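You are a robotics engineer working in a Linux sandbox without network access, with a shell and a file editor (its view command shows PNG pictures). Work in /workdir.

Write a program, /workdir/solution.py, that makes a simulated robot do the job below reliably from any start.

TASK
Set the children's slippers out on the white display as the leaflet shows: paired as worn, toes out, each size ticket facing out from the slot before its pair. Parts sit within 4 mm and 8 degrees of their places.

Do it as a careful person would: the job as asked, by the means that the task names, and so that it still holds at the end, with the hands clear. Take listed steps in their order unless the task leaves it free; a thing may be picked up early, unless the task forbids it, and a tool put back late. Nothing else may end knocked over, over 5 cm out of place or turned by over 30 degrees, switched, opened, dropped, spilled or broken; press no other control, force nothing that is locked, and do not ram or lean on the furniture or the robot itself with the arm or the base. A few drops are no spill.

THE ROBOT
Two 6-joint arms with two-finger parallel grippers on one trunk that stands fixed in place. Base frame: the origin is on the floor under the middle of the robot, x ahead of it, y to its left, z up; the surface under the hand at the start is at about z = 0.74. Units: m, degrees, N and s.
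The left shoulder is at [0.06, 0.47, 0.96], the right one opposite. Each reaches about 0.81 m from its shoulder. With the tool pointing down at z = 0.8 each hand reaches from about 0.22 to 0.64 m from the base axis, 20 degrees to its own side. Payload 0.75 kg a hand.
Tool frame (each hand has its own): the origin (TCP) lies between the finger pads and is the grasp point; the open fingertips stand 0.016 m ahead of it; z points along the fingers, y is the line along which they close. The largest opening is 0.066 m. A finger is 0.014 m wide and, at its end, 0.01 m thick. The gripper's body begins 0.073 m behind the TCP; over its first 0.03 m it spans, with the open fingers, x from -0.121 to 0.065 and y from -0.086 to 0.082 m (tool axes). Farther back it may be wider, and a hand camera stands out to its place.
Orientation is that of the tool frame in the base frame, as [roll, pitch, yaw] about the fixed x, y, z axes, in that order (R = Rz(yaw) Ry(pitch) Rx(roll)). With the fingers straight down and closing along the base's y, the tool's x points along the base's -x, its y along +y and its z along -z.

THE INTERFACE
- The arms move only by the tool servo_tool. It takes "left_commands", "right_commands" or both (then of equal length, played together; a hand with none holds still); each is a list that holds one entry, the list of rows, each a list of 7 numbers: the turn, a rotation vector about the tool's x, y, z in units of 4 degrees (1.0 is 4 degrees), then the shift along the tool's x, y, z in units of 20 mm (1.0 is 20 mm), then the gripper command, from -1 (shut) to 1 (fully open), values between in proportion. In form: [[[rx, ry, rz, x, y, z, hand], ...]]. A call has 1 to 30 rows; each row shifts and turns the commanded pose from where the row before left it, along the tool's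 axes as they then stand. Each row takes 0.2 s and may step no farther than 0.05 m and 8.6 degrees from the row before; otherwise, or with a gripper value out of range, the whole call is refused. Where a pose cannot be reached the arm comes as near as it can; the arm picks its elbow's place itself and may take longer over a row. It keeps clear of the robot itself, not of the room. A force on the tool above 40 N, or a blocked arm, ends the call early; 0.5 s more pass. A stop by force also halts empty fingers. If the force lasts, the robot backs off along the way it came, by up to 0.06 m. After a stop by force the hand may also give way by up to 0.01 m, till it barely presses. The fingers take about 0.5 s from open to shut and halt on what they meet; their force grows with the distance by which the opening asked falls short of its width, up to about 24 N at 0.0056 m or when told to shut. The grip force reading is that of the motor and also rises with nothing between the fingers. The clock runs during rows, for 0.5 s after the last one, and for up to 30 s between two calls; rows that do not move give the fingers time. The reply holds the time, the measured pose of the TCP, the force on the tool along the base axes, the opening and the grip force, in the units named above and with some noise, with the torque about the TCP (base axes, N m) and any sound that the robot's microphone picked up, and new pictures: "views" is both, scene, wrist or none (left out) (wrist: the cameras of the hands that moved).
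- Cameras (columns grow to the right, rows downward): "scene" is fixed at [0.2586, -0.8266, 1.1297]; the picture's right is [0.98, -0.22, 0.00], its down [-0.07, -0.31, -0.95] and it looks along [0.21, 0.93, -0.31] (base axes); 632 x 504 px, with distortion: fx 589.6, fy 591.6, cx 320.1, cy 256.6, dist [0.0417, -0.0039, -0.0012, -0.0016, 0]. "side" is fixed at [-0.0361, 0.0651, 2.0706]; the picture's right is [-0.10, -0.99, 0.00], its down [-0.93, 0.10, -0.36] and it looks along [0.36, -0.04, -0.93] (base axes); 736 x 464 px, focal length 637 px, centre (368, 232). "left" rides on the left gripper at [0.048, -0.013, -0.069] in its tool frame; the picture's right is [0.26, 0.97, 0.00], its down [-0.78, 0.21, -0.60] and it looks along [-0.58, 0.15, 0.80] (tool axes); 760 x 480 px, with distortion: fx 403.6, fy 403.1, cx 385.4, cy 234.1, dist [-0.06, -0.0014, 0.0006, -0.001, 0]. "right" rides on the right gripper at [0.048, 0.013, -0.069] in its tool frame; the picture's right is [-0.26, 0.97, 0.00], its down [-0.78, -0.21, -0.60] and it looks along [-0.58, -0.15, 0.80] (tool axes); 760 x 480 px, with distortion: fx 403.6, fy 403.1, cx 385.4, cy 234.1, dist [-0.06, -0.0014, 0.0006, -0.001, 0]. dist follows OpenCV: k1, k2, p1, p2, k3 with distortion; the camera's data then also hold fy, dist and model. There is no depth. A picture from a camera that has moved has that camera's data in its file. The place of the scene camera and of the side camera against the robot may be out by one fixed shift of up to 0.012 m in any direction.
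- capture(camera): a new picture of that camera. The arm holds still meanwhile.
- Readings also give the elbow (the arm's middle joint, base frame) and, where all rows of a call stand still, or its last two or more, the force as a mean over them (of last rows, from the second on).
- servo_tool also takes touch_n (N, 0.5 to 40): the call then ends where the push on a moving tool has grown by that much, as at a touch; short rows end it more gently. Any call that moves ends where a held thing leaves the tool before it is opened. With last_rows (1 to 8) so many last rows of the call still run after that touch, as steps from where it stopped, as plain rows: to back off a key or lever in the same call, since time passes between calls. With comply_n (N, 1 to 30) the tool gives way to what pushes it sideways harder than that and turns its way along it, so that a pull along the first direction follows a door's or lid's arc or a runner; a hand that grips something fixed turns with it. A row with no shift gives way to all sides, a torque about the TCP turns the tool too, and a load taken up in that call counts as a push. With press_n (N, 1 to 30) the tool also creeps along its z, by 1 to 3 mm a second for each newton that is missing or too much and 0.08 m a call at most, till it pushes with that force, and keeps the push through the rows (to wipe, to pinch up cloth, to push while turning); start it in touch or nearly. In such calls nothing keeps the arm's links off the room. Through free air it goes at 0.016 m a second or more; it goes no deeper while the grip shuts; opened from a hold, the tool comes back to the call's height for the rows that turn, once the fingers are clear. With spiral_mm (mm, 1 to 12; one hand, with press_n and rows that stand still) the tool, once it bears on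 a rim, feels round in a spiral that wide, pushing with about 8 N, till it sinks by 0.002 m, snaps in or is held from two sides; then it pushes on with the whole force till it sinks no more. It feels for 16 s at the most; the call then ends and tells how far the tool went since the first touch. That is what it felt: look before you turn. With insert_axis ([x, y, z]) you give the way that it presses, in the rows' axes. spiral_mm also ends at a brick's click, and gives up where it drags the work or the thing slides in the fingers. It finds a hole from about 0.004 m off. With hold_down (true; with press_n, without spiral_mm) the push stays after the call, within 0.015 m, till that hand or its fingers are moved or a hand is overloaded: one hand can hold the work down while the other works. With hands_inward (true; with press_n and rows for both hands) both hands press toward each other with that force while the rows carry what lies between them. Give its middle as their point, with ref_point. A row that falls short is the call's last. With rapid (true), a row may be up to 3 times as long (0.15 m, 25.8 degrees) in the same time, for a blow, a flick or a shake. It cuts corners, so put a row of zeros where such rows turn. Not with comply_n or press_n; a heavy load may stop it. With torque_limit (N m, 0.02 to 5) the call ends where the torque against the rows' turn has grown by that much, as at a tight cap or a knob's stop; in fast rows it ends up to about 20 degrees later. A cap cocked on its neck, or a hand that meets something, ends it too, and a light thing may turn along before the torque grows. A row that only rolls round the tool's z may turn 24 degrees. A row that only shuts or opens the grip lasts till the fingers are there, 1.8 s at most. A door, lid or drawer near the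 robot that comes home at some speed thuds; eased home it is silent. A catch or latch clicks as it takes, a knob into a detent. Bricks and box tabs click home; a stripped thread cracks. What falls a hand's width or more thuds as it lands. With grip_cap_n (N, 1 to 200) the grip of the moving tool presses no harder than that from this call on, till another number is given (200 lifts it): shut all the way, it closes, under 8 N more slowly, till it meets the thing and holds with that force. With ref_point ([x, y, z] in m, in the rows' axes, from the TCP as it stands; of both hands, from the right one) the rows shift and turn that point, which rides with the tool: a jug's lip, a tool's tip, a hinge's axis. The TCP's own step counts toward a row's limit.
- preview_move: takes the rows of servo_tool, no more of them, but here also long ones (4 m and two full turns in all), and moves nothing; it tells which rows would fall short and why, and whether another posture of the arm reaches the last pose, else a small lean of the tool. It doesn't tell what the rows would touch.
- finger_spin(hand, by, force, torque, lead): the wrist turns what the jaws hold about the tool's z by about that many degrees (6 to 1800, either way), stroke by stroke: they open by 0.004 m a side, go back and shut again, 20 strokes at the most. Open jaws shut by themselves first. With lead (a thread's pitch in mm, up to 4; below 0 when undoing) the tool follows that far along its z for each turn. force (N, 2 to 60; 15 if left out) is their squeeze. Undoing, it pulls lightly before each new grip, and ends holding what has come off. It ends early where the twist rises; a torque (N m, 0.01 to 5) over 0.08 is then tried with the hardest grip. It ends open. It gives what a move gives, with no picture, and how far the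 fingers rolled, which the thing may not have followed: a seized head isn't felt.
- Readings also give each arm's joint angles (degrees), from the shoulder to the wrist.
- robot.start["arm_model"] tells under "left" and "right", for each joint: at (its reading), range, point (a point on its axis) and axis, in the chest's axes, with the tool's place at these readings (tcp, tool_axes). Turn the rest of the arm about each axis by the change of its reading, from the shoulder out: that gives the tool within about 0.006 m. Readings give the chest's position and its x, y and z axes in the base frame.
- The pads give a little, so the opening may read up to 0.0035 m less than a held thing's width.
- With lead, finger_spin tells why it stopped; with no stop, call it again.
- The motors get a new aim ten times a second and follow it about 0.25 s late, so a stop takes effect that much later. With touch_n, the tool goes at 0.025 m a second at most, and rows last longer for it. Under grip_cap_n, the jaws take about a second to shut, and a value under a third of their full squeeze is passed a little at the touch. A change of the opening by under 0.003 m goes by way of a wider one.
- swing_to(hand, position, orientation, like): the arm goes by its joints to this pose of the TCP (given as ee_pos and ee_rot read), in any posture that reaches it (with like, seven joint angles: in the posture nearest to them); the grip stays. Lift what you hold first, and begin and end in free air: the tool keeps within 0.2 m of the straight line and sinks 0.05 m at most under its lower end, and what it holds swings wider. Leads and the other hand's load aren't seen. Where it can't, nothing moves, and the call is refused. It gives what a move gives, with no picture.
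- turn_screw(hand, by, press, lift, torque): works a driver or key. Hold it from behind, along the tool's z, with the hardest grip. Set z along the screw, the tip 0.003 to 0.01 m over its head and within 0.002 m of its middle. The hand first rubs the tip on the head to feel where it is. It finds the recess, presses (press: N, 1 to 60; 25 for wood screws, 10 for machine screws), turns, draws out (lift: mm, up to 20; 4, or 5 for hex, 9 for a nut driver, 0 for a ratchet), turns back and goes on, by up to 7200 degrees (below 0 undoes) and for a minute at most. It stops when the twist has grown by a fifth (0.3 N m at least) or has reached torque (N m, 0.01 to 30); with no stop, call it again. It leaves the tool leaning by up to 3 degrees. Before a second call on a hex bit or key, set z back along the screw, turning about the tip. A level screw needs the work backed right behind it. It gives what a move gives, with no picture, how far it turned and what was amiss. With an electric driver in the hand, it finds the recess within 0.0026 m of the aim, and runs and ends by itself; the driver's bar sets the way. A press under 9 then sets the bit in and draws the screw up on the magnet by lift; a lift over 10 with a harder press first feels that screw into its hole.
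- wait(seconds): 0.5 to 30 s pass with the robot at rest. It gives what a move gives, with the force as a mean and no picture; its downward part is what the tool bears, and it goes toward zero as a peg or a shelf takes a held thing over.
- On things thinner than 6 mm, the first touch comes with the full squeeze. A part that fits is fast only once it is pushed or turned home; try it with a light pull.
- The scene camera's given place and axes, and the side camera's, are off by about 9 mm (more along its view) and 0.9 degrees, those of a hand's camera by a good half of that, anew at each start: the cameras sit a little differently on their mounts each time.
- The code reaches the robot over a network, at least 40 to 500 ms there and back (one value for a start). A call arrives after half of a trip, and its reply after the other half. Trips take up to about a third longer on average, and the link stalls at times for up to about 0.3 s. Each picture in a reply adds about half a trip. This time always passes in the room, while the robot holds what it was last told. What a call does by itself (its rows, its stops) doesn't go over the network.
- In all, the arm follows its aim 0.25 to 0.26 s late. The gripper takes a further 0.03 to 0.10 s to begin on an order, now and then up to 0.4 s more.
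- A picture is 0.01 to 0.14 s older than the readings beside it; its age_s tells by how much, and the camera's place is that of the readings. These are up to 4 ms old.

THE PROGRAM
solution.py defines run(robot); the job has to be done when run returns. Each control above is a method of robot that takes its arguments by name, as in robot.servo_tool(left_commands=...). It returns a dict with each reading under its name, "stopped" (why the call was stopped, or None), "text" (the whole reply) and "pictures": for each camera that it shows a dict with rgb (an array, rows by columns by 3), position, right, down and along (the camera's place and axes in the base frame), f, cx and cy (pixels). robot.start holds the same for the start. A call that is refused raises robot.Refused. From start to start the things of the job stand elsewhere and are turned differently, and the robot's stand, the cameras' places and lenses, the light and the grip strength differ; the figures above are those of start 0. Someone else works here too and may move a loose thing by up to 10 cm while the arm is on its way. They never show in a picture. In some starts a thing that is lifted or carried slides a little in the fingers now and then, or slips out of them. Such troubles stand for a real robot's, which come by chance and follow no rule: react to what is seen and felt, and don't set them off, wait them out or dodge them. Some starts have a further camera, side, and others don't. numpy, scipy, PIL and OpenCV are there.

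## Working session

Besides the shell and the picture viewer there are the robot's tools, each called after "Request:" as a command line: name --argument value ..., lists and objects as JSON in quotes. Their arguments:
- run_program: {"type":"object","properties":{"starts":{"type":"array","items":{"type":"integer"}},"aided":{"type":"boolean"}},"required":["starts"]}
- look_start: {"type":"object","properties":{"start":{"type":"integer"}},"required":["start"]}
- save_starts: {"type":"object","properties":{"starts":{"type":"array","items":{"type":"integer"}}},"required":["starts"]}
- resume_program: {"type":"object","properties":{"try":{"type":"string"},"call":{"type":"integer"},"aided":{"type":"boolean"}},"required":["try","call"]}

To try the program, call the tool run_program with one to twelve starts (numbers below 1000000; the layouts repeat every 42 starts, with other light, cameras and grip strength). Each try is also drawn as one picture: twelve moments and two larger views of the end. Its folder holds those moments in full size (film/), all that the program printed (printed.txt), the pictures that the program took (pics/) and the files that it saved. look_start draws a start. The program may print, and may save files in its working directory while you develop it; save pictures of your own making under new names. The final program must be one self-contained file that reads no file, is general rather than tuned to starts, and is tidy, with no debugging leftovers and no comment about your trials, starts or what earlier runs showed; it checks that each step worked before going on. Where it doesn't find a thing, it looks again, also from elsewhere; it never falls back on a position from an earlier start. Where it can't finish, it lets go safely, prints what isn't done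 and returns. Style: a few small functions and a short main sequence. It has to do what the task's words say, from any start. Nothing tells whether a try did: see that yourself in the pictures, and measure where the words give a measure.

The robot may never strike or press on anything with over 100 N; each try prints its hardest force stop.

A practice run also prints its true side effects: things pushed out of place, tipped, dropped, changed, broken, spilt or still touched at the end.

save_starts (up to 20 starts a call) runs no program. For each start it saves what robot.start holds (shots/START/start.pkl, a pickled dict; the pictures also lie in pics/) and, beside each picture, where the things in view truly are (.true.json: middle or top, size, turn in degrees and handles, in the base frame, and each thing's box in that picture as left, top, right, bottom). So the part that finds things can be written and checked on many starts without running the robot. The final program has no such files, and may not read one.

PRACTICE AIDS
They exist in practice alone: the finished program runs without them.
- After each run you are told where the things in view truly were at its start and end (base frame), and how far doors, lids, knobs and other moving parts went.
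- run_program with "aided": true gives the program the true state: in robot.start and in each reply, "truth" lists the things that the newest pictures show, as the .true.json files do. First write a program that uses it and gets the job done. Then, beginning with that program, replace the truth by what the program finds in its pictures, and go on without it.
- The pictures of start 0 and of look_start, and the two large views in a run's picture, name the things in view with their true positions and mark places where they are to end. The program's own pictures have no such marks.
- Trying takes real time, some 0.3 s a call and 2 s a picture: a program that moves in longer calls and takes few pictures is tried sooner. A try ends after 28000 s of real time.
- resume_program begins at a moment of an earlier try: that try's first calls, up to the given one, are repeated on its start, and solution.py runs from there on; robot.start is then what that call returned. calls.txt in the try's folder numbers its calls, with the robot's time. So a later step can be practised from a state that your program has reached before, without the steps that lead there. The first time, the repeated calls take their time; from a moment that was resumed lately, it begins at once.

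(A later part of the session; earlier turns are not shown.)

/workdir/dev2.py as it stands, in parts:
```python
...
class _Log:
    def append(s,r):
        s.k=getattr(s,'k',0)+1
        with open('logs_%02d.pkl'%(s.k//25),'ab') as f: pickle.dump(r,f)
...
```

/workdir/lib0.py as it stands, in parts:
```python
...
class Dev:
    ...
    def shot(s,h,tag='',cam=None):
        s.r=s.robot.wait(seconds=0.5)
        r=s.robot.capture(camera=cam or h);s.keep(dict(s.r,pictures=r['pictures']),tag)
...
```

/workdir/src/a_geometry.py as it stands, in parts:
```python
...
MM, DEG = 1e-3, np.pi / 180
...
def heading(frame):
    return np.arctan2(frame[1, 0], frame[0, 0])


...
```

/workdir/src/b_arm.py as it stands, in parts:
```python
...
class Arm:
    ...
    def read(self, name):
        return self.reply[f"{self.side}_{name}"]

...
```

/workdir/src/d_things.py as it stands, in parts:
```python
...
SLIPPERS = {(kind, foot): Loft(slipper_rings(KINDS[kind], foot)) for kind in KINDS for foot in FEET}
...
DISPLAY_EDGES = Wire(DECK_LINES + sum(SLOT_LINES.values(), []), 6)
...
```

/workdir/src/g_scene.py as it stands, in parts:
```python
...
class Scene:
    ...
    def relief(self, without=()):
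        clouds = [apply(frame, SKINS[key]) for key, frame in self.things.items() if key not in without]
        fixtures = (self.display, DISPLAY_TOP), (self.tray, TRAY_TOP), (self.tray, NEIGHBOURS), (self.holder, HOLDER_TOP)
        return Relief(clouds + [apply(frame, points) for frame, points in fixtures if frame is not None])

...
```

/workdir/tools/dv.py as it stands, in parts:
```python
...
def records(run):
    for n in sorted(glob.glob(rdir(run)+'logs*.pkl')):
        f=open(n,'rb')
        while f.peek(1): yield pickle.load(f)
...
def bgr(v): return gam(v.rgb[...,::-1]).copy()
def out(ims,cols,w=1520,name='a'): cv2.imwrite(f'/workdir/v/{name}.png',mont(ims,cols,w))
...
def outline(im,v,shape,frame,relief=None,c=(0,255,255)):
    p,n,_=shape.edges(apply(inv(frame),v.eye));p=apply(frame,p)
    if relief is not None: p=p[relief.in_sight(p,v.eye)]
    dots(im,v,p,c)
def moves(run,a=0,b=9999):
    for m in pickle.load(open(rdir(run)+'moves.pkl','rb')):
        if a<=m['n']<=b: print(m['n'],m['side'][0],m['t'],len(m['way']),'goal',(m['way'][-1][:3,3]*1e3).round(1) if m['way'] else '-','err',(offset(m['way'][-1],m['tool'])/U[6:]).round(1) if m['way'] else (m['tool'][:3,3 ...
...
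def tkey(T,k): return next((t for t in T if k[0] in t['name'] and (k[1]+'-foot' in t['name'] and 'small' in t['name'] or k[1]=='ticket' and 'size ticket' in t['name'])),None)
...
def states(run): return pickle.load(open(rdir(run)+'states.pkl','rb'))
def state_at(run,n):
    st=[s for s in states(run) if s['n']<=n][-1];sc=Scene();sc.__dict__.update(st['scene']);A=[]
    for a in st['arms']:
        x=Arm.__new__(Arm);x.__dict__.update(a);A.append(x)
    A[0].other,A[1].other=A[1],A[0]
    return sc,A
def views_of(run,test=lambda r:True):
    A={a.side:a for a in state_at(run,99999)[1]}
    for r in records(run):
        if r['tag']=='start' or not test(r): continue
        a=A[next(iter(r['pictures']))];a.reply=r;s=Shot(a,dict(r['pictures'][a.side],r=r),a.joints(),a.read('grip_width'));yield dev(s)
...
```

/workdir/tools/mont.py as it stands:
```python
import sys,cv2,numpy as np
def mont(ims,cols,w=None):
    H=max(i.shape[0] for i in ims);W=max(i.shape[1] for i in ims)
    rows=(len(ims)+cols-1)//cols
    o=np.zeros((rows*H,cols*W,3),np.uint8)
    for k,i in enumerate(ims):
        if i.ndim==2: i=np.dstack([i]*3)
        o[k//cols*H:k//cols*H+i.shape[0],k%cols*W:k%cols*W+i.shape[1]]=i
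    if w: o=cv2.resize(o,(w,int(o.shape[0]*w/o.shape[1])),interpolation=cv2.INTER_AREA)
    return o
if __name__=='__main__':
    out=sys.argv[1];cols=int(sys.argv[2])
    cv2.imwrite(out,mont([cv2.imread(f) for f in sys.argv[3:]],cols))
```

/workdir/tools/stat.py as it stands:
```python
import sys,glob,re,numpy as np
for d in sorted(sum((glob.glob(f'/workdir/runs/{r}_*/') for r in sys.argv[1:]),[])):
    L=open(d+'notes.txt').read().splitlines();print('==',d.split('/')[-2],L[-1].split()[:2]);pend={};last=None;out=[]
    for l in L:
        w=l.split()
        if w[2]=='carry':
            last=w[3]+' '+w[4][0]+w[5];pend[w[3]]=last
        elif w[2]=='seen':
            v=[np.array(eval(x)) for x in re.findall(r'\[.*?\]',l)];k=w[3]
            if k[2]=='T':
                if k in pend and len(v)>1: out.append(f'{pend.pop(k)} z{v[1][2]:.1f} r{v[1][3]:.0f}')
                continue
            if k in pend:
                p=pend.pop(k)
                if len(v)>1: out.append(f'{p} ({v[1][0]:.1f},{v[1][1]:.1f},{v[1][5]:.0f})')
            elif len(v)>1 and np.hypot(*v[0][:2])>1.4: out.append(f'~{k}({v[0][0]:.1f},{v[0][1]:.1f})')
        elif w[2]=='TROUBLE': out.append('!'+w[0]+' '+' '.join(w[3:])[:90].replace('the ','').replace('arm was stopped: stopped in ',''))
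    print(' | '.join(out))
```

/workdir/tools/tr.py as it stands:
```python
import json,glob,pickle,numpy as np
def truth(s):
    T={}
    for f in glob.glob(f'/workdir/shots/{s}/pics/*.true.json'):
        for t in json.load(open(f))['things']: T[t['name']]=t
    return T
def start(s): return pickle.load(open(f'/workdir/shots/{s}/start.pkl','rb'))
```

```bash
cd /workdir && python3 tools/stat.py 028 && grep -n "piT" runs/028_start6/notes.txt | head -60; ls -la runs/028_start6 | head -30
```

```text
== 028_start1 ['688', '1266']
puL l34/6 (-0.3,0.3,-0) | puR l24/0 (-1.4,0.5,-0) | piL l12/0 (-0.7,-0.4,1) | piR l0/0 (-0.6,0.6,-1) | blR r42/-12 (0.9,0.1,-0) | blL r24/-6 (-0.5,0.9,0) | grR r12/-6 (1.2,-0.2,-0) | grL r12/-6 (-1.1,0.4,0) | puT l-30/0 z-0.6 r-0 | grT r-25/0 z0.9 r-0 | piT l-30/0 z0.7 r0 | blT r-40/0 z0.0 r-0
== 028_start18 ['706', '1307']
puL l24/6 (0.8,-0.6,0) | puR l12/0 (-0.3,0.6,0) | piL l0/-6 (0.7,0.4,0) | piR l0/0 (-0.1,0.2,-1) | blR l34/12 (-1.3,-0.8,-0) | !284 left black slipper is not well in fingers | blL r34/-12 (-1.2,0.9,0) | grR r24/-6 (-0.0,-0.0,-1) | grL r12/-6 (2.2,-0.4,-0) | puT l-35/0 z0.5 r1 | grT r-25/0 z0.3 r-1 | piT l-35/0 z0.4 r0 | blT r-35/0 z-0.6 r-2 | ~grR(2.4,0.1) | ~grL(-2.4,-0.4)
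== 028_start21 ['914', '1732']
puL l24/6 (0.7,-0.9,-0) | puR l24/0 (0.9,0.0,0) | piL l12/0 (0.3,-0.1,1) | piR l12/0 (0.3,0.2,-0) | blL l42/30 (0.7,-2.9,1) | grR r42/-12 (2.0,1.6,1) | blR l42/6 (0.7,0.5,-0) | grL r34/-6 (-1.5,-0.5,-0) | ~grR(-2.5,-0.4) | puT l-45/0 z1.0 r-0 | grT r-25/0 z0.4 r0 | !562 left arm does not reach over that place | !647 pink ticket is not where it was | piT l-25/0 z0.1 r-0 | blT l-45/0 z-0.5 r-2 | ~piL(-2.1,0.6) | ~grR(1.6,-0.0)
== 028_start23 ['756', '1357']
puL l42/12 (-1.0,-0.9,-0) | puR l24/6 (0.9,-0.5,-1) | piL l12/0 (-0.2,-1.1,-0) | piR l12/0 (-0.8,-0.4,1) | blR r34/-6 (-0.0,0.2,-0) | !300 right row 9 (right hand): held thing left tool; th | !343 left black slipper is not where it was | blL r12/-6 (-11.6,0.2,-3) | blL r12/-6 (-0.9,-0.5,-0) | grR r12/0 (-0.5,-0.6,-1) | grL r0/-6 (-2.3,1.2,-0) | puT l-30/0 z0.2 r-0 | grT r-25/0 z0.7 r-0 | piT l-30/0 z0.5 r0 | blT r-40/0 z0.7 r-0
== 028_start24 ['712', '1265']
puL l24/6 (0.1,-0.1,0) | puR l12/0 (0.8,-0.0,0) | piL l0/-6 (0.3,0.1,-0) | !192 right pink slipper is not well in fingers | piR l0/0 (-0.1,-0.3,0) | blR l34/12 (0.7,-1.0,-1) | !273 left row 21 (left hand): held thing left tool; the | blL r34/-6 (0.6,0.2,-0) | grR r24/0 (-0.8,-0.9,-1) | grL r12/-6 (-0.5,-0.8,-0) | puT l-35/0 z0.3 r-0 | grT r-25/0 z0.4 r-0 | piT l-35/0 z2.5 r-0 | blT r-35/0 z-0.6 r-0 | ~grL(1.6,0.1)
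== 028_start6 ['1178', '2404']
puL l42/12 (0.6,-2.5,1) | puR l24/6 (0.5,-1.1,-0) | piL l12/6 (0.2,-1.7,-1) | piR l12/0 (-2.5,0.7,0) | blR r34/-6 (3.1,0.1,0) | puL l50/6 (0.0,-1.0,1) | blR r34/-6 (1.5,1.0,0) | blL r24/0 (1.2,0.7,-0) | grR r12/0 (-0.3,0.5,-1) | ~grR(-0.9,1.7) | grL r0/-6 (-1.3,-0.3,1) | puT l-40/0 z-0.7 r-1 | grT r-25/0 z1.3 r0 | !636 pink ticket does not show in fingers | !752 pink ticket is not where it was | !859 pink ticket is not where it was | blT r-25/0 z0.7 r-1 | !922 there is no way to bring pink ticket to its place | !923 there is no way to bring pink ticket to its place | !923 there is no way to bring pink ticket to its place | !923 there is no way to bring pink ticket to its place | !923 there is no way to bring pink ticket to its place | !923 there is no way to bring pink ticket to its place | !923 there is no way to bring pink ticket to its place | !923 there is no way to bring pink ticket to its place | ~piR(-1.7,0.1) | ~grR(1.1,1.1) | !982 purple ticket is not where it was | grR r12/6 (2.9,0.8,-3) | grR r12/6 (-0.6,-0.1,1) | grL r0/-6 (-1.3,-1.8,2) | !1121 purple ticket is not where it was | !1141 purple ticket is not where it was | !1177 there is no way to bring pink ticket to its place | !1178 there is no way to bring pink ticket to its place | !1178 there is no way to bring pink ticket to its place | !1178 there is no way to bring pink ticket to its place | !1178 there is no way to bring pink ticket to its place | !1178 there is no way to bring pink ticket to its place | !1178 there is no way to bring pink ticket to its place | !1178 there is no way to bring pink ticket to its place
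65:591 1258   seen piT change [-4.3, -1.5, 1.6, -0.9, -2.6, -6.7]
66:591 1258 carry piT right -35/0 [ 0.638 -0.466  0.74 ] -> [0.478 0.    0.739]
69:622 1324   seen piT change [0.3, 0.2, -1.2, 0.4, 4.6, 0.1]
70:622 1324 carry piT left -35/0 [0.478 0.    0.738] -> [0.506 0.208 0.739]
72:640 1354 look_for piT
75:664 1400   seen piT change [0.4, -0.0, -0.5, 0.5, -0.2, 0.2]
76:664 1400 carry piT left -60/0 [0.47  0.209 0.76 ] -> [0.483 0.17  0.739]
78:691 1445   seen piT change [-13.8, -1.2, -0.2, 0.8, 37.0, 0.7]
79:697 1457   seen piT change [-0.4, 0.1, 0.6, 0.2, 1.0, 0.2]
80:697 1457 carry piT left -30/0 [0.469 0.169 0.739] -> [0.483 0.17  0.739]
82:720 1494   seen piT change [-13.9, -1.4, 0.1, 1.0, 37.3, 1.4]
83:726 1506   seen piT change [-0.3, -0.2, 0.3, -0.2, 1.2, -0.2]
84:726 1506 carry piT left -30/0 [0.469 0.168 0.739] -> [0.483 0.17  0.739]
87:752 1547 look_for piT
89:770 1585   seen piT change [-0.5, 0.2, 0.3, -0.3, 2.2, -0.1]
90:770 1585 carry piT left -45/0 [0.463 0.169 0.739] -> [0.483 0.17  0.739]
92:796 1626   seen piT change [-13.6, 0.1, -0.3, 0.6, 37.8, 1.1]
93:802 1637   seen piT change [-0.4, 0.1, 0.6, 0.5, 0.4, 0.5]
94:802 1637 carry piT left -30/0 [0.469 0.17  0.739] -> [0.483 0.17  0.739]
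96:825 1673   seen piT change [-11.0, 0.4, 0.4, 0.7, 34.7, 1.4]
97:831 1684   seen piT change [0.2, 0.1, -0.2, -0.4, 0.0, -0.6]
98:831 1684 carry piT left -30/0 [0.472 0.17  0.739] -> [0.483 0.17  0.739]
101:859 1726 look_for piT
total 247636
drwxr-xr-x  4 agent agent     4096 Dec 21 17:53 .
drwxr-xr-x 52 agent agent     4096 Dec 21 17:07 ..
-rw-r--r--  1 agent agent    27176 Jan  1  1970 calls.txt
drwxr-xr-x  2 agent agent     4096 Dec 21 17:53 film
-rw-r--r--  1 agent agent  1284731 Jan  1  1970 film.png
-rw-r--r--  1 agent agent 29463724 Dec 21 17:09 logs_00.pkl
-rw-r--r--  1 agent agent 27484775 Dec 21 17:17 logs_01.pkl
-rw-r--r--  1 agent agent 27485706 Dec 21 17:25 logs_02.pkl
-rw-r--r--  1 agent agent 27484990 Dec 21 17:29 logs_03.pkl
-rw-r--r--  1 agent agent 27484773 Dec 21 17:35 logs_04.pkl
-rw-r--r--  1 agent agent 27485357 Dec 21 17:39 logs_05.pkl
-rw-r--r--  1 agent agent 27486152 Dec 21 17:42 logs_06.pkl
-rw-r--r--  1 agent agent 27486600 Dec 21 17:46 logs_07.pkl
-rw-r--r--  1 agent agent 26385146 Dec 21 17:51 logs_08.pkl
-rw-r--r--  1 agent agent  2164822 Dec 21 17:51 moves.pkl
-rw-r--r--  1 agent agent    12455 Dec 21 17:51 notes.txt
drwxr-xr-x  2 agent agent    20480 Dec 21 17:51 pics
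-rw-r--r--  1 agent agent     1341 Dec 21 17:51 printed.txt
-rw-r--r--  1 agent agent    77529 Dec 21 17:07 solution.py
-rw-r--r--  1 agent agent     3134 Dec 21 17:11 state.pkl
-rw-r--r--  1 agent agent  1674182 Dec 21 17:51 states.pkl
```

```bash
cd /workdir && sed -n 56,150p runs/028_start6/notes.txt | cut -c1-190 | grep -v "no way"
```

```text
522 1117 carry puT left -40/0 [ 0.476 -0.019  0.738] -> [0.505 0.05  0.739]
533 1144     gauge slip [-11.3, -0.7, -0.3, -0.6, 29.9, 0.9] 
538 1151     gauge slip [-1.4, 0.1, 0.1, 0.2, 2.3, -0.1] mouth [-0.3, -0.0, -4.6, 0.2, 1.7, 0.0] the force on the tool changed by as much
550 1184   seen puT change [1.4, 0.3, -0.7, -0.6, -3.2, -2.4] ERR [1.4, 0.3, -0.7, -0.6, -3.2, -2.4] True
557 1202   seen grT change [-3.0, -0.0, 0.0, -0.6, 0.5, -0.3]
557 1202 carry grT right -25/0 [ 0.605 -0.464  0.74 ] -> [ 0.504 -0.266  0.739]
571 1225     gauge slip [-0.5, -0.2, -0.5, 0.5, -0.5, 0.6] 
576 1230     gauge slip [-0.2, 0.0, -0.0, 0.2, 0.4, 0.3] mouth [0.6, 0.8, -9.7, 0.2, 0.2, 0.2] 
585 1244   seen grT change [0.5, 0.5, 1.3, 0.1, -0.7, 0.1] ERR [0.5, 0.5, 1.3, 0.1, -0.7, 0.1] True
591 1258   seen piT change [-4.3, -1.5, 1.6, -0.9, -2.6, -6.7]
591 1258 carry piT right -35/0 [ 0.638 -0.466  0.74 ] -> [0.478 0.    0.739]
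601 1279     gauge slip [-0.4, -0.1, -1.3, 0.8, -0.1, 0.5] 
615 1308   seen puT change [-0.3, 0.3, -0.1, 0.8, 1.6, 2.6] ERR [1.2, 0.6, -0.8, 0.2, -1.6, 0.2] True
622 1324   seen piT change [0.3, 0.2, -1.2, 0.4, 4.6, 0.1]
622 1324 carry piT left -35/0 [0.478 0.    0.738] -> [0.506 0.208 0.739]
636 1346 TROUBLE the pink ticket does not show in the fingers
640 1354 look_for piT
652 1373   found [0.47  0.209 0.76 ] tilt 81
658 1389   seen puT change [-0.4, -0.1, -0.3, -0.4, 0.3, -0.5] ERR [0.8, 0.6, -1.1, -0.2, -1.2, -0.3] True
664 1400   seen piT change [0.4, -0.0, -0.5, 0.5, -0.2, 0.2]
664 1400 carry piT left -60/0 [0.47  0.209 0.76 ] -> [0.483 0.17  0.739]
674 1421     gauge slip [-0.3, -0.4, 0.2, -0.6, 1.8, 0.1] 
691 1445   seen piT change [-13.8, -1.2, -0.2, 0.8, 37.0, 0.7]
697 1457   seen piT change [-0.4, 0.1, 0.6, 0.2, 1.0, 0.2]
697 1457 carry piT left -30/0 [0.469 0.169 0.739] -> [0.483 0.17  0.739]
708 1477     gauge slip [-2.5, -0.2, -0.7, 0.3, 5.8, 0.6] 
720 1494   seen piT change [-13.9, -1.4, 0.1, 1.0, 37.3, 1.4]
726 1506   seen piT change [-0.3, -0.2, 0.3, -0.2, 1.2, -0.2]
726 1506 carry piT left -30/0 [0.469 0.168 0.739] -> [0.483 0.17  0.739]
740 1530     gauge slip [-0.8, -0.2, -1.2, 0.3, 2.0, 0.2] 
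752 1547 TROUBLE the pink ticket is not where it was
752 1547 look_for piT
764 1566   found [0.463 0.169 0.739] tilt 51
770 1585   seen piT change [-0.5, 0.2, 0.3, -0.3, 2.2, -0.1]
770 1585 carry piT left -45/0 [0.463 0.169 0.739] -> [0.483 0.17  0.739]
784 1608     gauge slip [-1.5, -0.2, 0.1, 0.6, 4.0, 1.5] 
796 1626   seen piT change [-13.6, 0.1, -0.3, 0.6, 37.8, 1.1]
802 1637   seen piT change [-0.4, 0.1, 0.6, 0.5, 0.4, 0.5]
802 1637 carry piT left -30/0 [0.469 0.17  0.739] -> [0.483 0.17  0.739]
812 1655     gauge slip [-1.1, -0.3, 1.1, -0.5, 2.3, -1.2] 
825 1673   seen piT change [-11.0, 0.4, 0.4, 0.7, 34.7, 1.4]
831 1684   seen piT change [0.2, 0.1, -0.2, -0.4, 0.0, -0.6]
831 1684 carry piT left -30/0 [0.472 0.17  0.739] -> [0.483 0.17  0.739]
843 1705     gauge slip [-6.7, -0.4, -2.1, -0.2, 6.8, 0.3] 
859 1726 TROUBLE the pink ticket is not where it was
859 1726 look_for piT
871 1745   found [0.452 0.165 0.741] tilt 91
879 1779   seen blT change [-5.3, -0.3, 0.6, 0.1, 6.1, -0.6]
885 1789   seen blT change [0.2, 0.1, 0.1, 0.5, -0.9, 0.1]
885 1789 carry blT right -25/0 [ 0.669 -0.468  0.739] -> [ 0.505 -0.108  0.739]
896 1810     gauge slip [-0.3, -0.5, -0.2, 0.0, -0.7, -0.2] 
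903 1819     gauge slip [-2.1, -0.1, 0.3, -0.2, 3.4, 0.3] mouth [0.4, -0.3, -1.4, -0.2, 3.3, 0.2]  the force on the tool changed by as muc
912 1829     gauge slip [0.2, -0.0, -0.0, -0.1, -0.2, -0.0] mouth [0.6, -0.8, -13.8, -0.1, -0.2, 0.4] 
922 1844   seen blT change [0.2, -1.2, 0.7, -1.4, -0.4, -0.6] ERR [0.2, -1.2, 0.7, -1.4, -0.4, -0.6] True
931 1870   seen piR change [-1.7, 0.1, 0.2, -0.0, 0.0, 1.3] ERR [-2.3, 0.8, -0.1, -0.0, 0.0, -0.0] True
937 1878   seen piL change [-0.4, 0.6, 0.1, 0.0, -0.0, -1.4] ERR [0.0, -1.3, 0.1, 0.0, 0.1, -0.7] True
943 1888   seen puR change [0.5, 0.1, -0.1, 0.0, 0.0, 0.2] ERR [1.2, 0.1, -0.1, 0.0, -0.0, -0.5] True
951 1911   seen puL change [0.0, -0.0, -0.1, -0.0, 0.0, 0.1] ERR [0.5, -1.5, -0.3, -0.0, 0.0, 1.5] True
957 1919   seen blR change [0.3, 0.3, -0.1, 0.0, 0.0, -0.1] ERR [1.1, 1.1, -0.3, 0.0, 0.0, 0.2] True
963 1928   seen blL change [-0.2, -0.1, -0.1, -0.0, 0.0, -0.0] ERR [1.6, 0.6, -0.5, -0.0, 0.0, -0.2] True
969 1936   seen grR change [1.1, 1.1, 0.0, -0.0, -0.0, 1.3] ERR [-0.2, 3.3, 0.2, -0.0, 0.0, 1.6] False
975 1945   seen grL change [-0.1, -0.2, -0.0, 0.0, 0.0, 0.4] ERR [-1.4, -0.5, 0.1, -0.0, 0.0, 1.8] True
982 1963 TROUBLE the purple ticket is not where it was
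983 1967 look_for puT
996 1997   found [0.52  0.058 0.747] tilt 26
1002 2020   seen blT change [-0.1, 0.4, -0.0, 0.6, 0.3, 0.0] ERR [0.2, -0.8, 0.7, -0.8, -0.1, -0.6] True
1008 2030   seen grT change [-0.4, 0.2, -0.6, -0.3, 1.2, -0.4] ERR [0.1, 0.7, 0.7, -0.2, 0.5, -0.3] True
1011 2039   seen grR change [0.8, 0.8, -0.0, 0.0, -0.0, 1.5] ERR [0.6, 4.1, 0.2, -0.0, 0.0, 3.0] False
1011 2039 carry grR right 12/6 [ 0.605 -0.225  0.763] -> [ 0.604 -0.229  0.763]
1030 2075   seen blL change [0.0, -0.0, -0.1, -0.0, 0.0, -0.0] ERR [1.6, 0.6, -0.6, -0.0, 0.0, -0.2] True
1036 2083   seen grR change [2.9, 0.8, -0.1, -0.0, -0.0, -3.0] ERR [2.9, 0.8, -0.1, -0.0, -0.0, -3.0] False
1042 2092   seen grL change [-0.4, -0.9, -0.0, 0.0, -0.0, 0.6] ERR [-1.8, -1.4, 0.1, -0.0, 0.0, 2.4] True
1045 2096   seen grR change [0.2, -0.2, 0.0, 0.0, 0.0, -0.5] ERR [3.2, 0.6, -0.1, 0.0, -0.0, -3.5] False
1045 2096 carry grR right 12/6 [ 0.607 -0.228  0.763] -> [ 0.604 -0.229  0.763]
1065 2132   seen blL change [-0.2, -0.0, -0.0, -0.0, 0.0, -0.1] ERR [1.5, 0.6, -0.6, -0.0, 0.0, -0.2] True
1071 2141   seen grR change [-0.6, -0.1, -0.1, -0.0, 0.0, 1.4] ERR [-0.6, -0.1, -0.1, -0.0, 0.0, 1.4] True
1077 2149   seen grL change [-0.3, -0.4, -0.0, 0.0, -0.0, 0.7] ERR [-2.0, -1.8, 0.0, 0.0, 0.0, 3.1] False
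1080 2153   seen grL change [-0.4, 0.1, -0.0, -0.0, -0.0, 1.3] ERR [-2.4, -1.7, 0.0, 0.0, 0.0, 4.4] False
1080 2153 carry grL right 0/-6 [ 0.601 -0.306  0.763] -> [ 0.604 -0.304  0.763]
1099 2188   seen grR change [0.9, -0.8, 0.0, 0.0, 0.0, -0.4] ERR [0.3, -1.0, -0.0, 0.0, 0.0, 1.0] True
1105 2196   seen grL change [-1.3, -1.8, 0.1, -0.0, 0.0, 2.0] ERR [-1.3, -1.8, 0.1, -0.0, 0.0, 2.0] True
1114 2223   seen puT change [-17.1, -1.1, 1.9, 7.3, -1.3, 6.9] ERR [-2.8, 6.7, 10.6, 21.4, -24.0, 7.0] False
1121 2239 TROUBLE the purple ticket is not where it was
1121 2239 look_for puT
1134 2270   found [0.51  0.074 0.769] tilt 94
1141 2300 TROUBLE the purple ticket is not where it was
1142 2304 look_for puT
```

```bash
cd /workdir && cat > /tmp/t3.py <<'E'
exec(open('/workdir/tools/dv.py').read())
moves('028_start6',618,641)
ims=[]
for v in views_of('028_start6',lambda r:612<=r['n']<=650):
    t=tkey(v.r['truth'] or [],('pink','ticket'));print(v.r['n'],v.tag,t and (t['centre'],t['yaw'],t['tilt']));ims.append(bgr(v))
out(ims[:9],3,1500,'s6_a')
E
python3 /tmp/t3.py
```

```text
620 l 1323.1 20 goal [433.    0.6 836.1] err [-0.9 -0.4 -1.7 -0.   0.3 -0. ] lead [0. 0. 0. 0. 0. 0.] F [-6.9, 11.1, 0.6] 0.0661 
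621 l 1324.3 0 goal - err [432.   -0.  834.4] lead [0. 0. 0. 0. 0. 0.] F [-7.5, 11.1, 0.4] 0.0661 
623 l 1327.3 3 goal [483.9  -0.1 835.9] err [-0.7  0.8 -0.8 -0.2  0.3  0.3] lead [0. 0. 0. 0. 0. 0.] F [-8.0, 10.1, 1.2] 0.061 
624 l 1328.5 2 goal [483.9   0.  812.9] err [-0.5  0.4 -0.7 -0.2  0.  -0.1] lead [0. 0. 0. 0. 0. 0.] F [0.6, -1.7, 2.8] 0.061 
625 l 1329.9 2 goal [483.9   0.1 795.9] err [-0.1  0.6 -0.1 -0.2  0.   0.1] lead [-0.   0.3 -0.6  0.1  0.4  0.1] F [0.5, -1.3, 2.7] 0.061 
626 l 1331.3 2 goal [483.9   0.2 780.9] err [-0.7  2.1 -3.   0.6  0.5  0.1] lead [-0.1  0.5 -1.   0.1  0.7  0.2] F [-4.6, 7.0, 2.2] 0.061 
627 l 1332.3 1 goal [483.9   0.2 780.9] err [ 0.6  1.  -3.2  0.4  0.2  0.1] lead [-0.1  0.5 -1.   0.2  0.3  0.2] F [-7.9, 13.3, 1.9] 0.0607 
628 l 1333.4 1 goal [483.9   0.2 780.9] err [ 1.5 -0.  -3.8  0.2 -0.3  0. ] lead [-0.2  0.5 -1.   0.1  0.2  0.2] F [1.6, -0.5, 4.3] 0.0604 
629 l 1334.5 1 goal [483.9   0.2 780.9] err [ 1.5  0.1 -3.7  0.2 -0.3  0. ] lead [-0.2  0.5 -1.   0.1  0.4  0.2] F [-3.2, 4.4, 1.8] 0.0608 
630 l 1335.5 1 goal [483.9   0.2 780.9] err [ 1.   0.3 -3.6  0.2 -0.1  0.2] lead [-0.3  0.5 -1.   0.   0.6  0.2] F [-5.1, 8.0, 1.8] 0.0609 
631 l 1336.5 1 goal [483.9   0.2 780.9] err [ 0.8  0.4 -3.5  0.1 -0.1  0.3] lead [-0.4  0.5 -1.   0.   0.7  0.2] F [4.3, -5.3, 3.6] 0.0609 
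632 l 1338.1 0 goal - err [483.2  -0.  777. ] lead [-0.4  0.5 -1.   0.   0.7  0.2] F [-7.1, 10.9, 2.2] 0.0491 
633 l 1341.1 11 goal [427.    1.3 834.7] err [-1.2  1.6 -3.   0.2  0.4  0. ] lead [0. 0. 0. 0. 0. 0.] F [5.0, -10.9, -3.0] 0.0491 
634 l 1344.2 11 goal [430.5 209.1 834.4] err [-0.2  0.1 -1.5 -0.3 -0.2  0.2] lead [0. 0. 0. 0. 0. 0.] F [4.0, -4.5, -3.9] 0.0491 
635 l 1346.4 7 goal [502.6 207.9 827.1] err [0.9 1.2 0.4 0.1 0.1 0.5] lead [0. 0. 0. 0. 0. 0.] F [0.5, -0.3, 2.2] 0.0491 
637 l 1348.6 0 goal - err [503.2 207.7 826.7] lead [0. 0. 0. 0. 0. 0.] F [0.1, -0.4, 1.4] 0.0491 
638 l 1350.8 5 goal [502.6 207.9 792.7] err [ 0.9  0.3  1.  -0.2 -0.1 -0. ] lead [0. 0. 0. 0. 0. 0.] F [-0.6, 0.3, 4.3] 0.0491 
639 l 1352.3 0 goal - err [503.5 208.7 792.2] lead [0. 0. 0. 0. 0. 0.] F [0.7, -1.2, 1.8] 0.0582 
640 l 1354.3 5 goal [502.6 207.9 847.7] err [-0.4  1.1 -0.3 -0.1  0.3  0.2] lead [0. 0. 0. 0. 0. 0.] F [1.1, -0.3, -4.0] 0.0582 
641 l 1359.2 19 goal [436.7 247.4 931.1] err [ 0.2  0.7 -2.3  0.   0.1  0.1] lead [0. 0. 0. 0. 0. 0.] F [-0.3, -1.6, -4.1] 0.0659 
612 inspect ([0.482, 0.005, 0.765], -91.0, 13)
615 inspect ([0.482, 0.005, 0.765], -91.0, 13)
618 inspect ([0.482, 0.005, 0.765], -91.0, 13)
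622 inspect ([0.482, 0.005, 0.765], -91.0, 13)
636 gauge_ticket ([0.495, 0.212, 0.804], -91.0, 40)
643 look_for ([0.49, 0.212, 0.768], -92.0, 80)
646 look_for ([0.49, 0.212, 0.768], -92.0, 80)
649 look_for ([0.49, 0.212, 0.768], -92.0, 80)
```

View /workdir/v/s6_a.png

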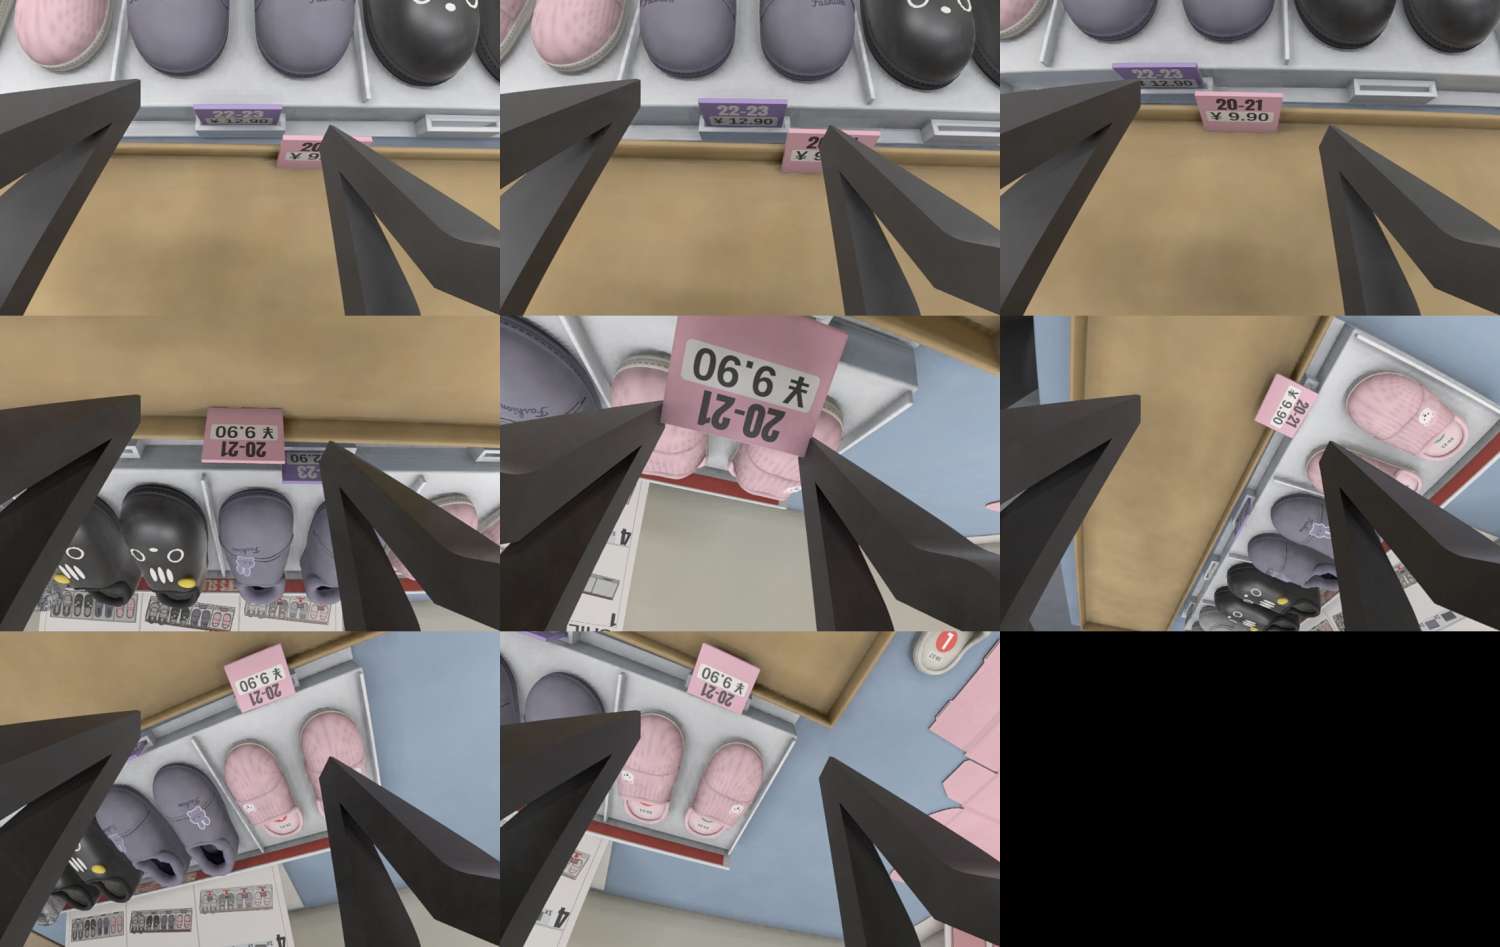

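```bash
cd /workdir && cat > /tmp/t3.py <<'E'
exec(open('/workdir/tools/dv.py').read())
last=None
for r in records('028_start6'):
    T=r.get('truth') or []
    tr=next((t for t in T if 'tray' in t['name']),None);p=tkey(T,('pink','ticket'));u=tkey(T,('purple','ticket'));g=tkey(T,('grey','left'))
    if r.get('n',0)>480: 
        s=(tr and (tr['centre'],tr['yaw']),p and (p['centre'],p['yaw'],p['tilt']),u and (u['centre'],u['tilt']),g and (g['centre'],g['yaw']))
        if last is None: last=[None]*4
        ch=[(nm,x) for nm,x,y in zip(('tray','pi','pu','grL'),s,last) if x and x!=y]
        last=[x or y for x,y in zip(s,last)]
        if ch: print(r['n'],r['tag'],ch)
for s in states('028_start6'):
    if 480<s['n']<900: print(s['n'],(s['scene']['tray'][:3,3]*1e3).round(1),round(np.degrees(heading(s['scene']['tray'])),2),end=' | ')
E
python3 /tmp/t3.py; sed -n 150,175p runs/028_start6/notes.txt | cut -c1-170 | grep -v "no way"
```

```text
483 inspect [('tray', ([0.386, -0.075, 0.753], -90.0)), ('pi', ([0.647, -0.461, 0.767], -92.0, 0)), ('pu', ([0.575, -0.459, 0.767], 0)), ('grL', ([0.608, -0.298, 0.799], -88.0))]
509 gauge_ticket [('pi', ([0.644, -0.461, 0.767], -92.0, 0)), ('pu', ([0.47, -0.016, 0.808], 9))]
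519 inspect [('tray', ([0.387, -0.075, 0.753], -91.0)), ('pu', ([0.479, -0.015, 0.765], 9))]
533 gauge_ticket [('tray', ([0.389, -0.078, 0.753], -91.0)), ('pu', ([0.504, 0.053, 0.811], 28))]
538 gauge_ticket [('pu', ([0.505, 0.054, 0.775], 1))]
546 inspect [('pu', ([0.506, 0.055, 0.765], 1))]
571 gauge_ticket [('pi', ([0.64, -0.461, 0.767], -92.0, 2))]
601 gauge_ticket [('pi', ([0.472, 0.003, 0.807], -90.0, 10))]
612 inspect [('pi', ([0.482, 0.005, 0.765], -91.0, 13))]
636 gauge_ticket [('tray', ([0.391, -0.075, 0.753], -91.0)), ('pi', ([0.495, 0.212, 0.804], -91.0, 40))]
643 look_for [('pi', ([0.49, 0.212, 0.768], -92.0, 80))]
646 look_for [('tray', ([0.391, -0.076, 0.753], -91.0))]
674 gauge_ticket [('pi', ([0.482, 0.172, 0.81], -91.0, 7))]
688 inspect [('tray', ([0.4, -0.078, 0.753], -90.0)), ('pi', ([0.484, 0.173, 0.758], -90.0, 49))]
708 gauge_ticket [('tray', ([0.399, -0.073, 0.753], -90.0)), ('pi', ([0.48, 0.175, 0.808], -92.0, 11))]
717 inspect [('tray', ([0.401, -0.073, 0.753], -90.0)), ('pi', ([0.484, 0.172, 0.758], -90.0, 50))]
740 gauge_ticket [('pi', ([0.48, 0.174, 0.808], -91.0, 11))]
749 inspect [('pi', ([0.479, 0.173, 0.757], -90.0, 56))]
784 gauge_ticket [('pi', ([0.481, 0.173, 0.809], -90.0, 11))]
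793 inspect [('tray', ([0.402, -0.071, 0.753], -90.0)), ('pi', ([0.484, 0.174, 0.758], -90.0, 49))]
812 gauge_ticket [('tray', ([0.402, -0.068, 0.753], -90.0)), ('pi', ([0.48, 0.176, 0.809], -91.0, 11))]
822 inspect [('pi', ([0.486, 0.174, 0.759], -90.0, 45))]
843 gauge_ticket [('tray', ([0.401, -0.071, 0.753], -90.0)), ('pi', ([0.476, 0.174, 0.805], -90.0, 16))]
856 inspect [('pi', ([0.473, 0.169, 0.745], -90.0, 90))]
1096 inspect [('grL', ([0.612, -0.298, 0.799], -93.0))]
486 [385.2 -78.4 735.9] -0.72 | 492 [385.4 -78.3 735.9] -0.71 | 492 [385.4 -78.3 735.9] -0.71 | 515 [385.4 -78.3 735.9] -0.71 | 541 [385.9 -78.3 735.9] -0.68 | 550 [388.5 -78.3 735.9] -0.79 | 579 [388.5 -78.3 735.9] -0.79 | 585 [387.3 -78.3 735.9] -0.91 | 607 [387.3 -78.3 735.9] -0.91 | 615 [388.6 -78.3 735.9] -0.94 | 640 [388.3 -78.3 735.9] -0.95 | 652 [388.3 -78.3 735.9] -0.95 | 658 [389.9 -78.3 735.9] -0.99 | 685 [389.8 -78.7 735.9] -1.03 | 691 [389.8 -78.7 735.9] -1.03 | 714 [389.8 -78.7 735.9] -1.03 | 720 [389.8 -78.7 735.9] -1.03 | 746 [389.8 -78.7 735.9] -1.03 | 752 [389.8 -78.7 735.9] -1.03 | 764 [389.8 -78.7 735.9] -1.03 | 790 [389.8 -78.7 735.9] -1.03 | 796 [389.8 -78.7 735.9] -1.03 | 819 [389.8 -78.7 735.9] -1.03 | 825 [389.8 -78.7 735.9] -1.03 | 853 [389.8 -78.7 735.9] -1.03 | 859 [389.8 -78.7 735.9] -1.03 | 871 [389.8 -78.7 735.9] -1.03 | 879 [389.8 -78.7 735.9] -1.03 | 1142 2304 look_for puT
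1156 2336   found [0.502 0.054 0.791] tilt 156
1164 2370   seen puT change [-15.4, -0.4, -6.2, 5.1, -4.4, 4.1]
1171 2387   seen puT change [15.7, -2.5, -3.5, 5.1, 13.5, 0.2]
1177 2400   seen puT change [4.4, -0.2, -43.4, -178.7, 0.9, -19.9] ERR [0.9, 0.6, -1.2, 0.0, -1.4, 0.0] True
```

```bash
cd /workdir && cat > /tmp/t3.py <<'E'
exec(open('/workdir/tools/dv.py').read())
run='028_start6';ims=[]
sc,A=state_at(run,1106)
for v in views_of(run,lambda r:r['n'] in (966,969,1011,1099,1102,1105)):
    im=bgr(v);print(v.r['n'],v.r['key'],v.side,(v.shot.joints/DEG).round(0))
    s,_=state_at(run,v.r['n']+3)
    for k in (('grey','left'),('grey','right')):
        outline(im,v,SLIPPERS[k],s.things[k],s.relief([k]))
    outline(im,v,DISPLAY_EDGES,s.display,s.relief(),(0,0,255))
    ims.append(im)
out(ims,2,1520,'s6_b')
E
python3 /tmp/t3.py
```

```text
966 ('grey', 'right') right [  28.   32.   75.  -15.   48. -155.]
969 ('grey', 'right') right [  33.   45.   51.  -25.   76. -115.]
1011 ('grey', 'right') right [  28.   32.   75.  -15.   48. -157.]
1099 ('grey', 'right') right [  33.   44.   52.  -25.   75. -116.]
1102 ('grey', 'left') right [  20.   26.   86.  -12.   41. -165.]
1105 ('grey', 'left') right [  26.   35.   69.  -26.   65. -118.]
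```

View /workdir/v/s6_b.png

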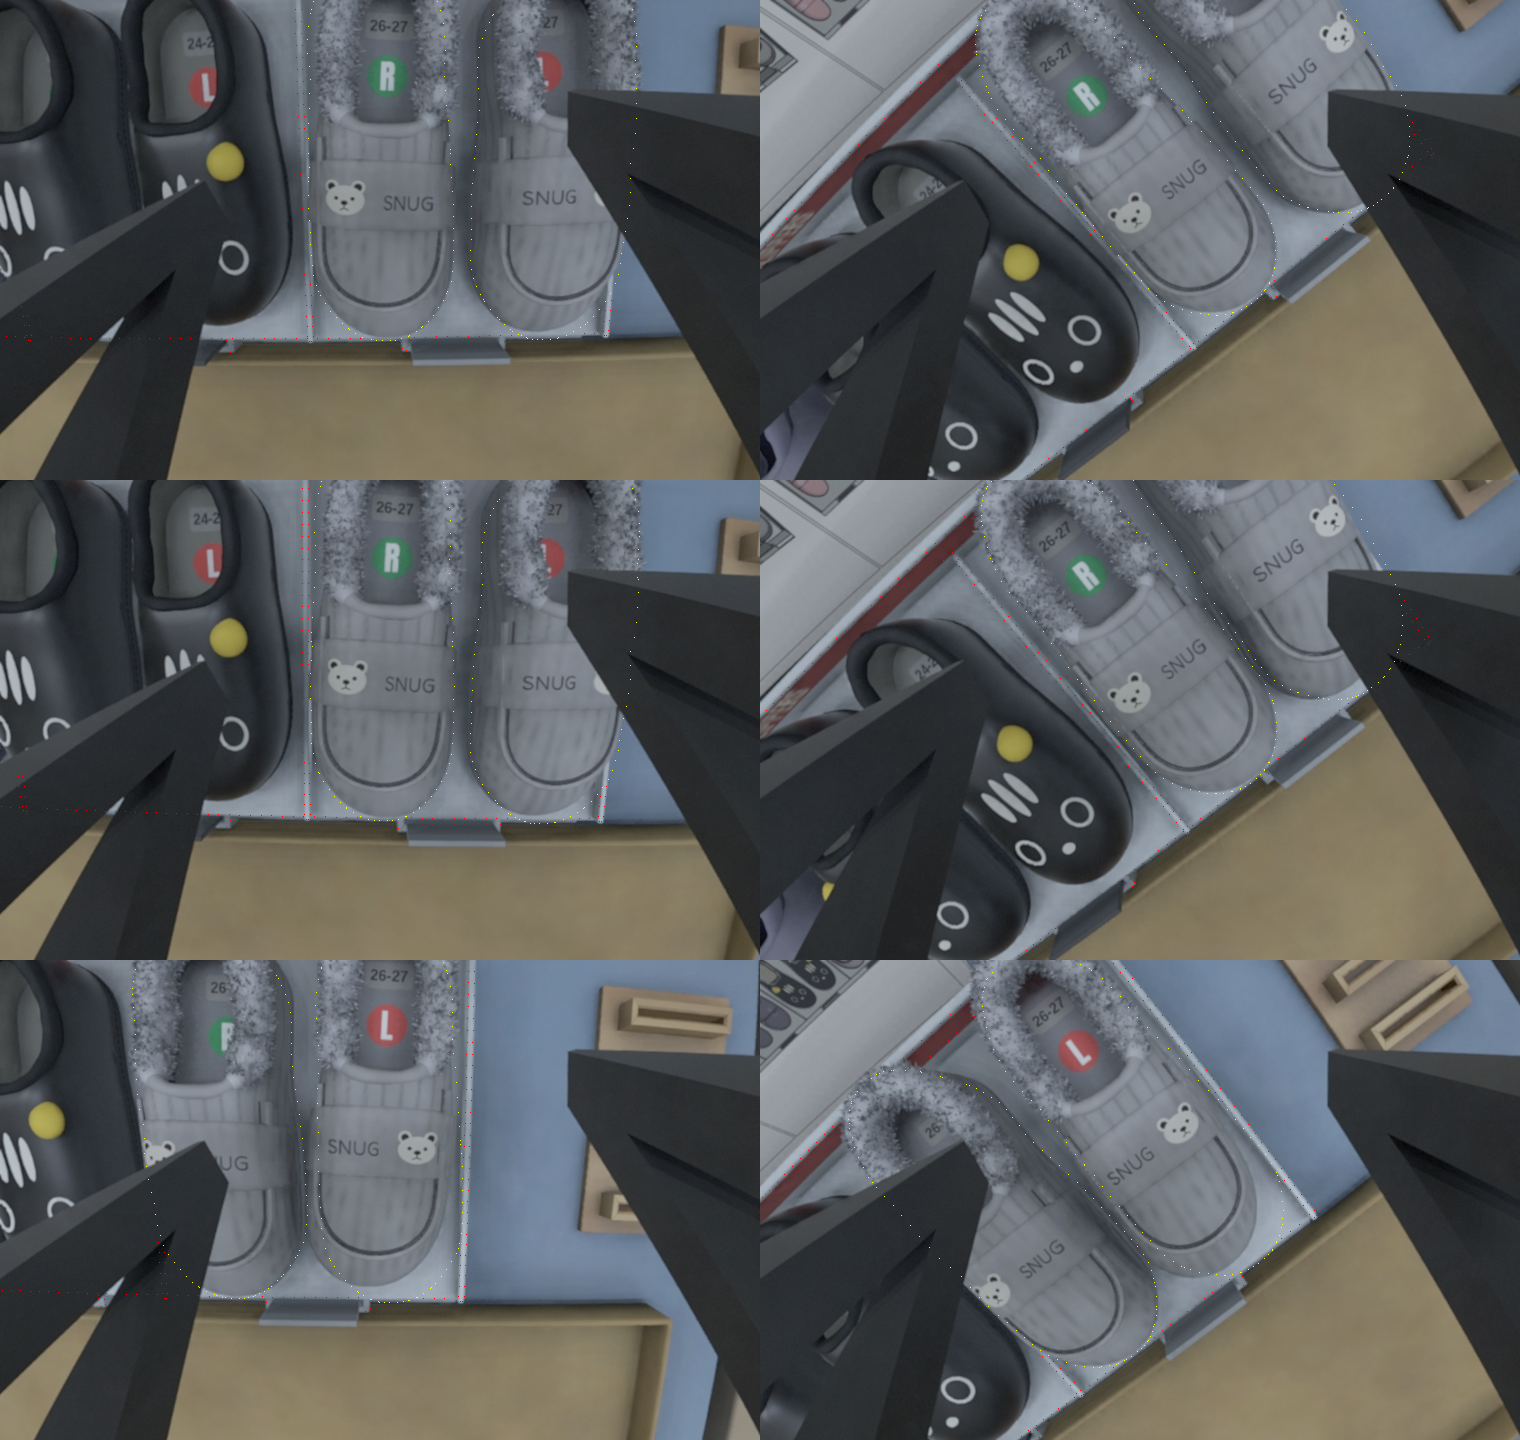

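```bash
cd /workdir
cat tools/fk.py; grep -n -A12 "^5[45][0-9] " runs/028_start21/notes.txt | cut -c1-150 | head -40
```

```text
exec(open('/workdir/tools/dv.py').read())
def tp(T,k,f):
    t=next((t for n,t in T.items() if k in n and f+'-foot' in n and 'small' in n),None);return t and pose([*t['centre'][:2],.744],turn(2,np.radians(t['yaw']-90)))
ORDER=[('black','left'),('pink','right'),('grey','right'),('purple','left'),('pink','left'),('black','right'),('purple','right'),('grey','left')]
def fake(s,off=(.134,.075)):
    T=truth(s);S=Scene();P=[tp(T,*k) for k in ORDER];Y=np.linspace(.339,-.339,8);ok=[i for i in range(8) if P[i] is not None]
    t=T.get('long carton tray')
    if t: S.tray=pose([*t['centre'][:2],.74],turn(2,np.radians(t['yaw']+90)))
    else:
        sl=np.median([(P[i][0,3]-P[j][0,3])/(Y[i]-Y[j]) for i in ok for j in ok if i<j])
        S.tray=pose([np.median([P[i][0,3]-sl*Y[i] for i in ok]),np.median([P[i][1,3]-Y[i] for i in ok]),.74],turn(2,-sl))
    S.display=pose(S.tray[:3,3]+[*off,0])
    names=('purple','grey','pink','black');k=next(k for k in names if k+' size ticket' in T);t=T[k+' size ticket']
    S.holder=pose([*t['centre'][:2],.746],turn(2,np.radians(t['yaw']+90)))@inv(HOLDER_SLOTS[names.index(k)])
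    for i,k in enumerate(ORDER): S.things[k]=P[i] if P[i] is not None else S.tray@pose([0,Y[i],.004],turn(2,np.pi*(0,1,0,1,0,1,0,1)[i]))
    for k,h in zip(names,HOLDER_SLOTS): S.things[k,'ticket']=S.holder@h
    return S,[Arm(Fake(start(s)),h) for h in SIDES]
def hd(h):
    z=h.frame[:3,2];return '%d/%d'%(round(np.degrees(np.arcsin(-z[0]))),round(np.degrees(np.arctan2(z[1],-z[2]))))
60:550 1065   seen piT change [1.7, 1.4, 0.9, -0.1, 0.0, 0.2]
61:550 1065 carry piT left -40/0 [0.53  0.004 0.743] -> [0.558 0.361 0.742]
62-562 1092 TROUBLE the left arm does not reach over that place
63-566 1100 look_for piT
64-579 1122   found [0.46  0.363 0.744] tilt 90
65-585 1142   seen piT change [-0.5, 0.3, -0.1, 0.0, -0.0, 0.1]
66-585 1142 carry piT left -60/0 [0.459 0.363 0.744] -> [0.445 0.335 0.744]
67-599 1171     gauge slip [-1.0, 0.3, -0.7, -0.1, -0.0, -0.1] 
68-616 1196   seen piT change [0.8, -0.8, 0.0, -0.0, 0.0, -0.1]
69-616 1196 carry piT left -45/0 [0.446 0.334 0.744] -> [0.533 0.313 0.743]
70-629 1221     gauge slip [7.1, 3.5, -16.2, 6.3, -8.4, 0.7] 
71-647 1248 TROUBLE the pink ticket is not where it was
72-648 1250 look_for piT
73-660 1272   found [0.496 0.304 0.744] tilt 90
```

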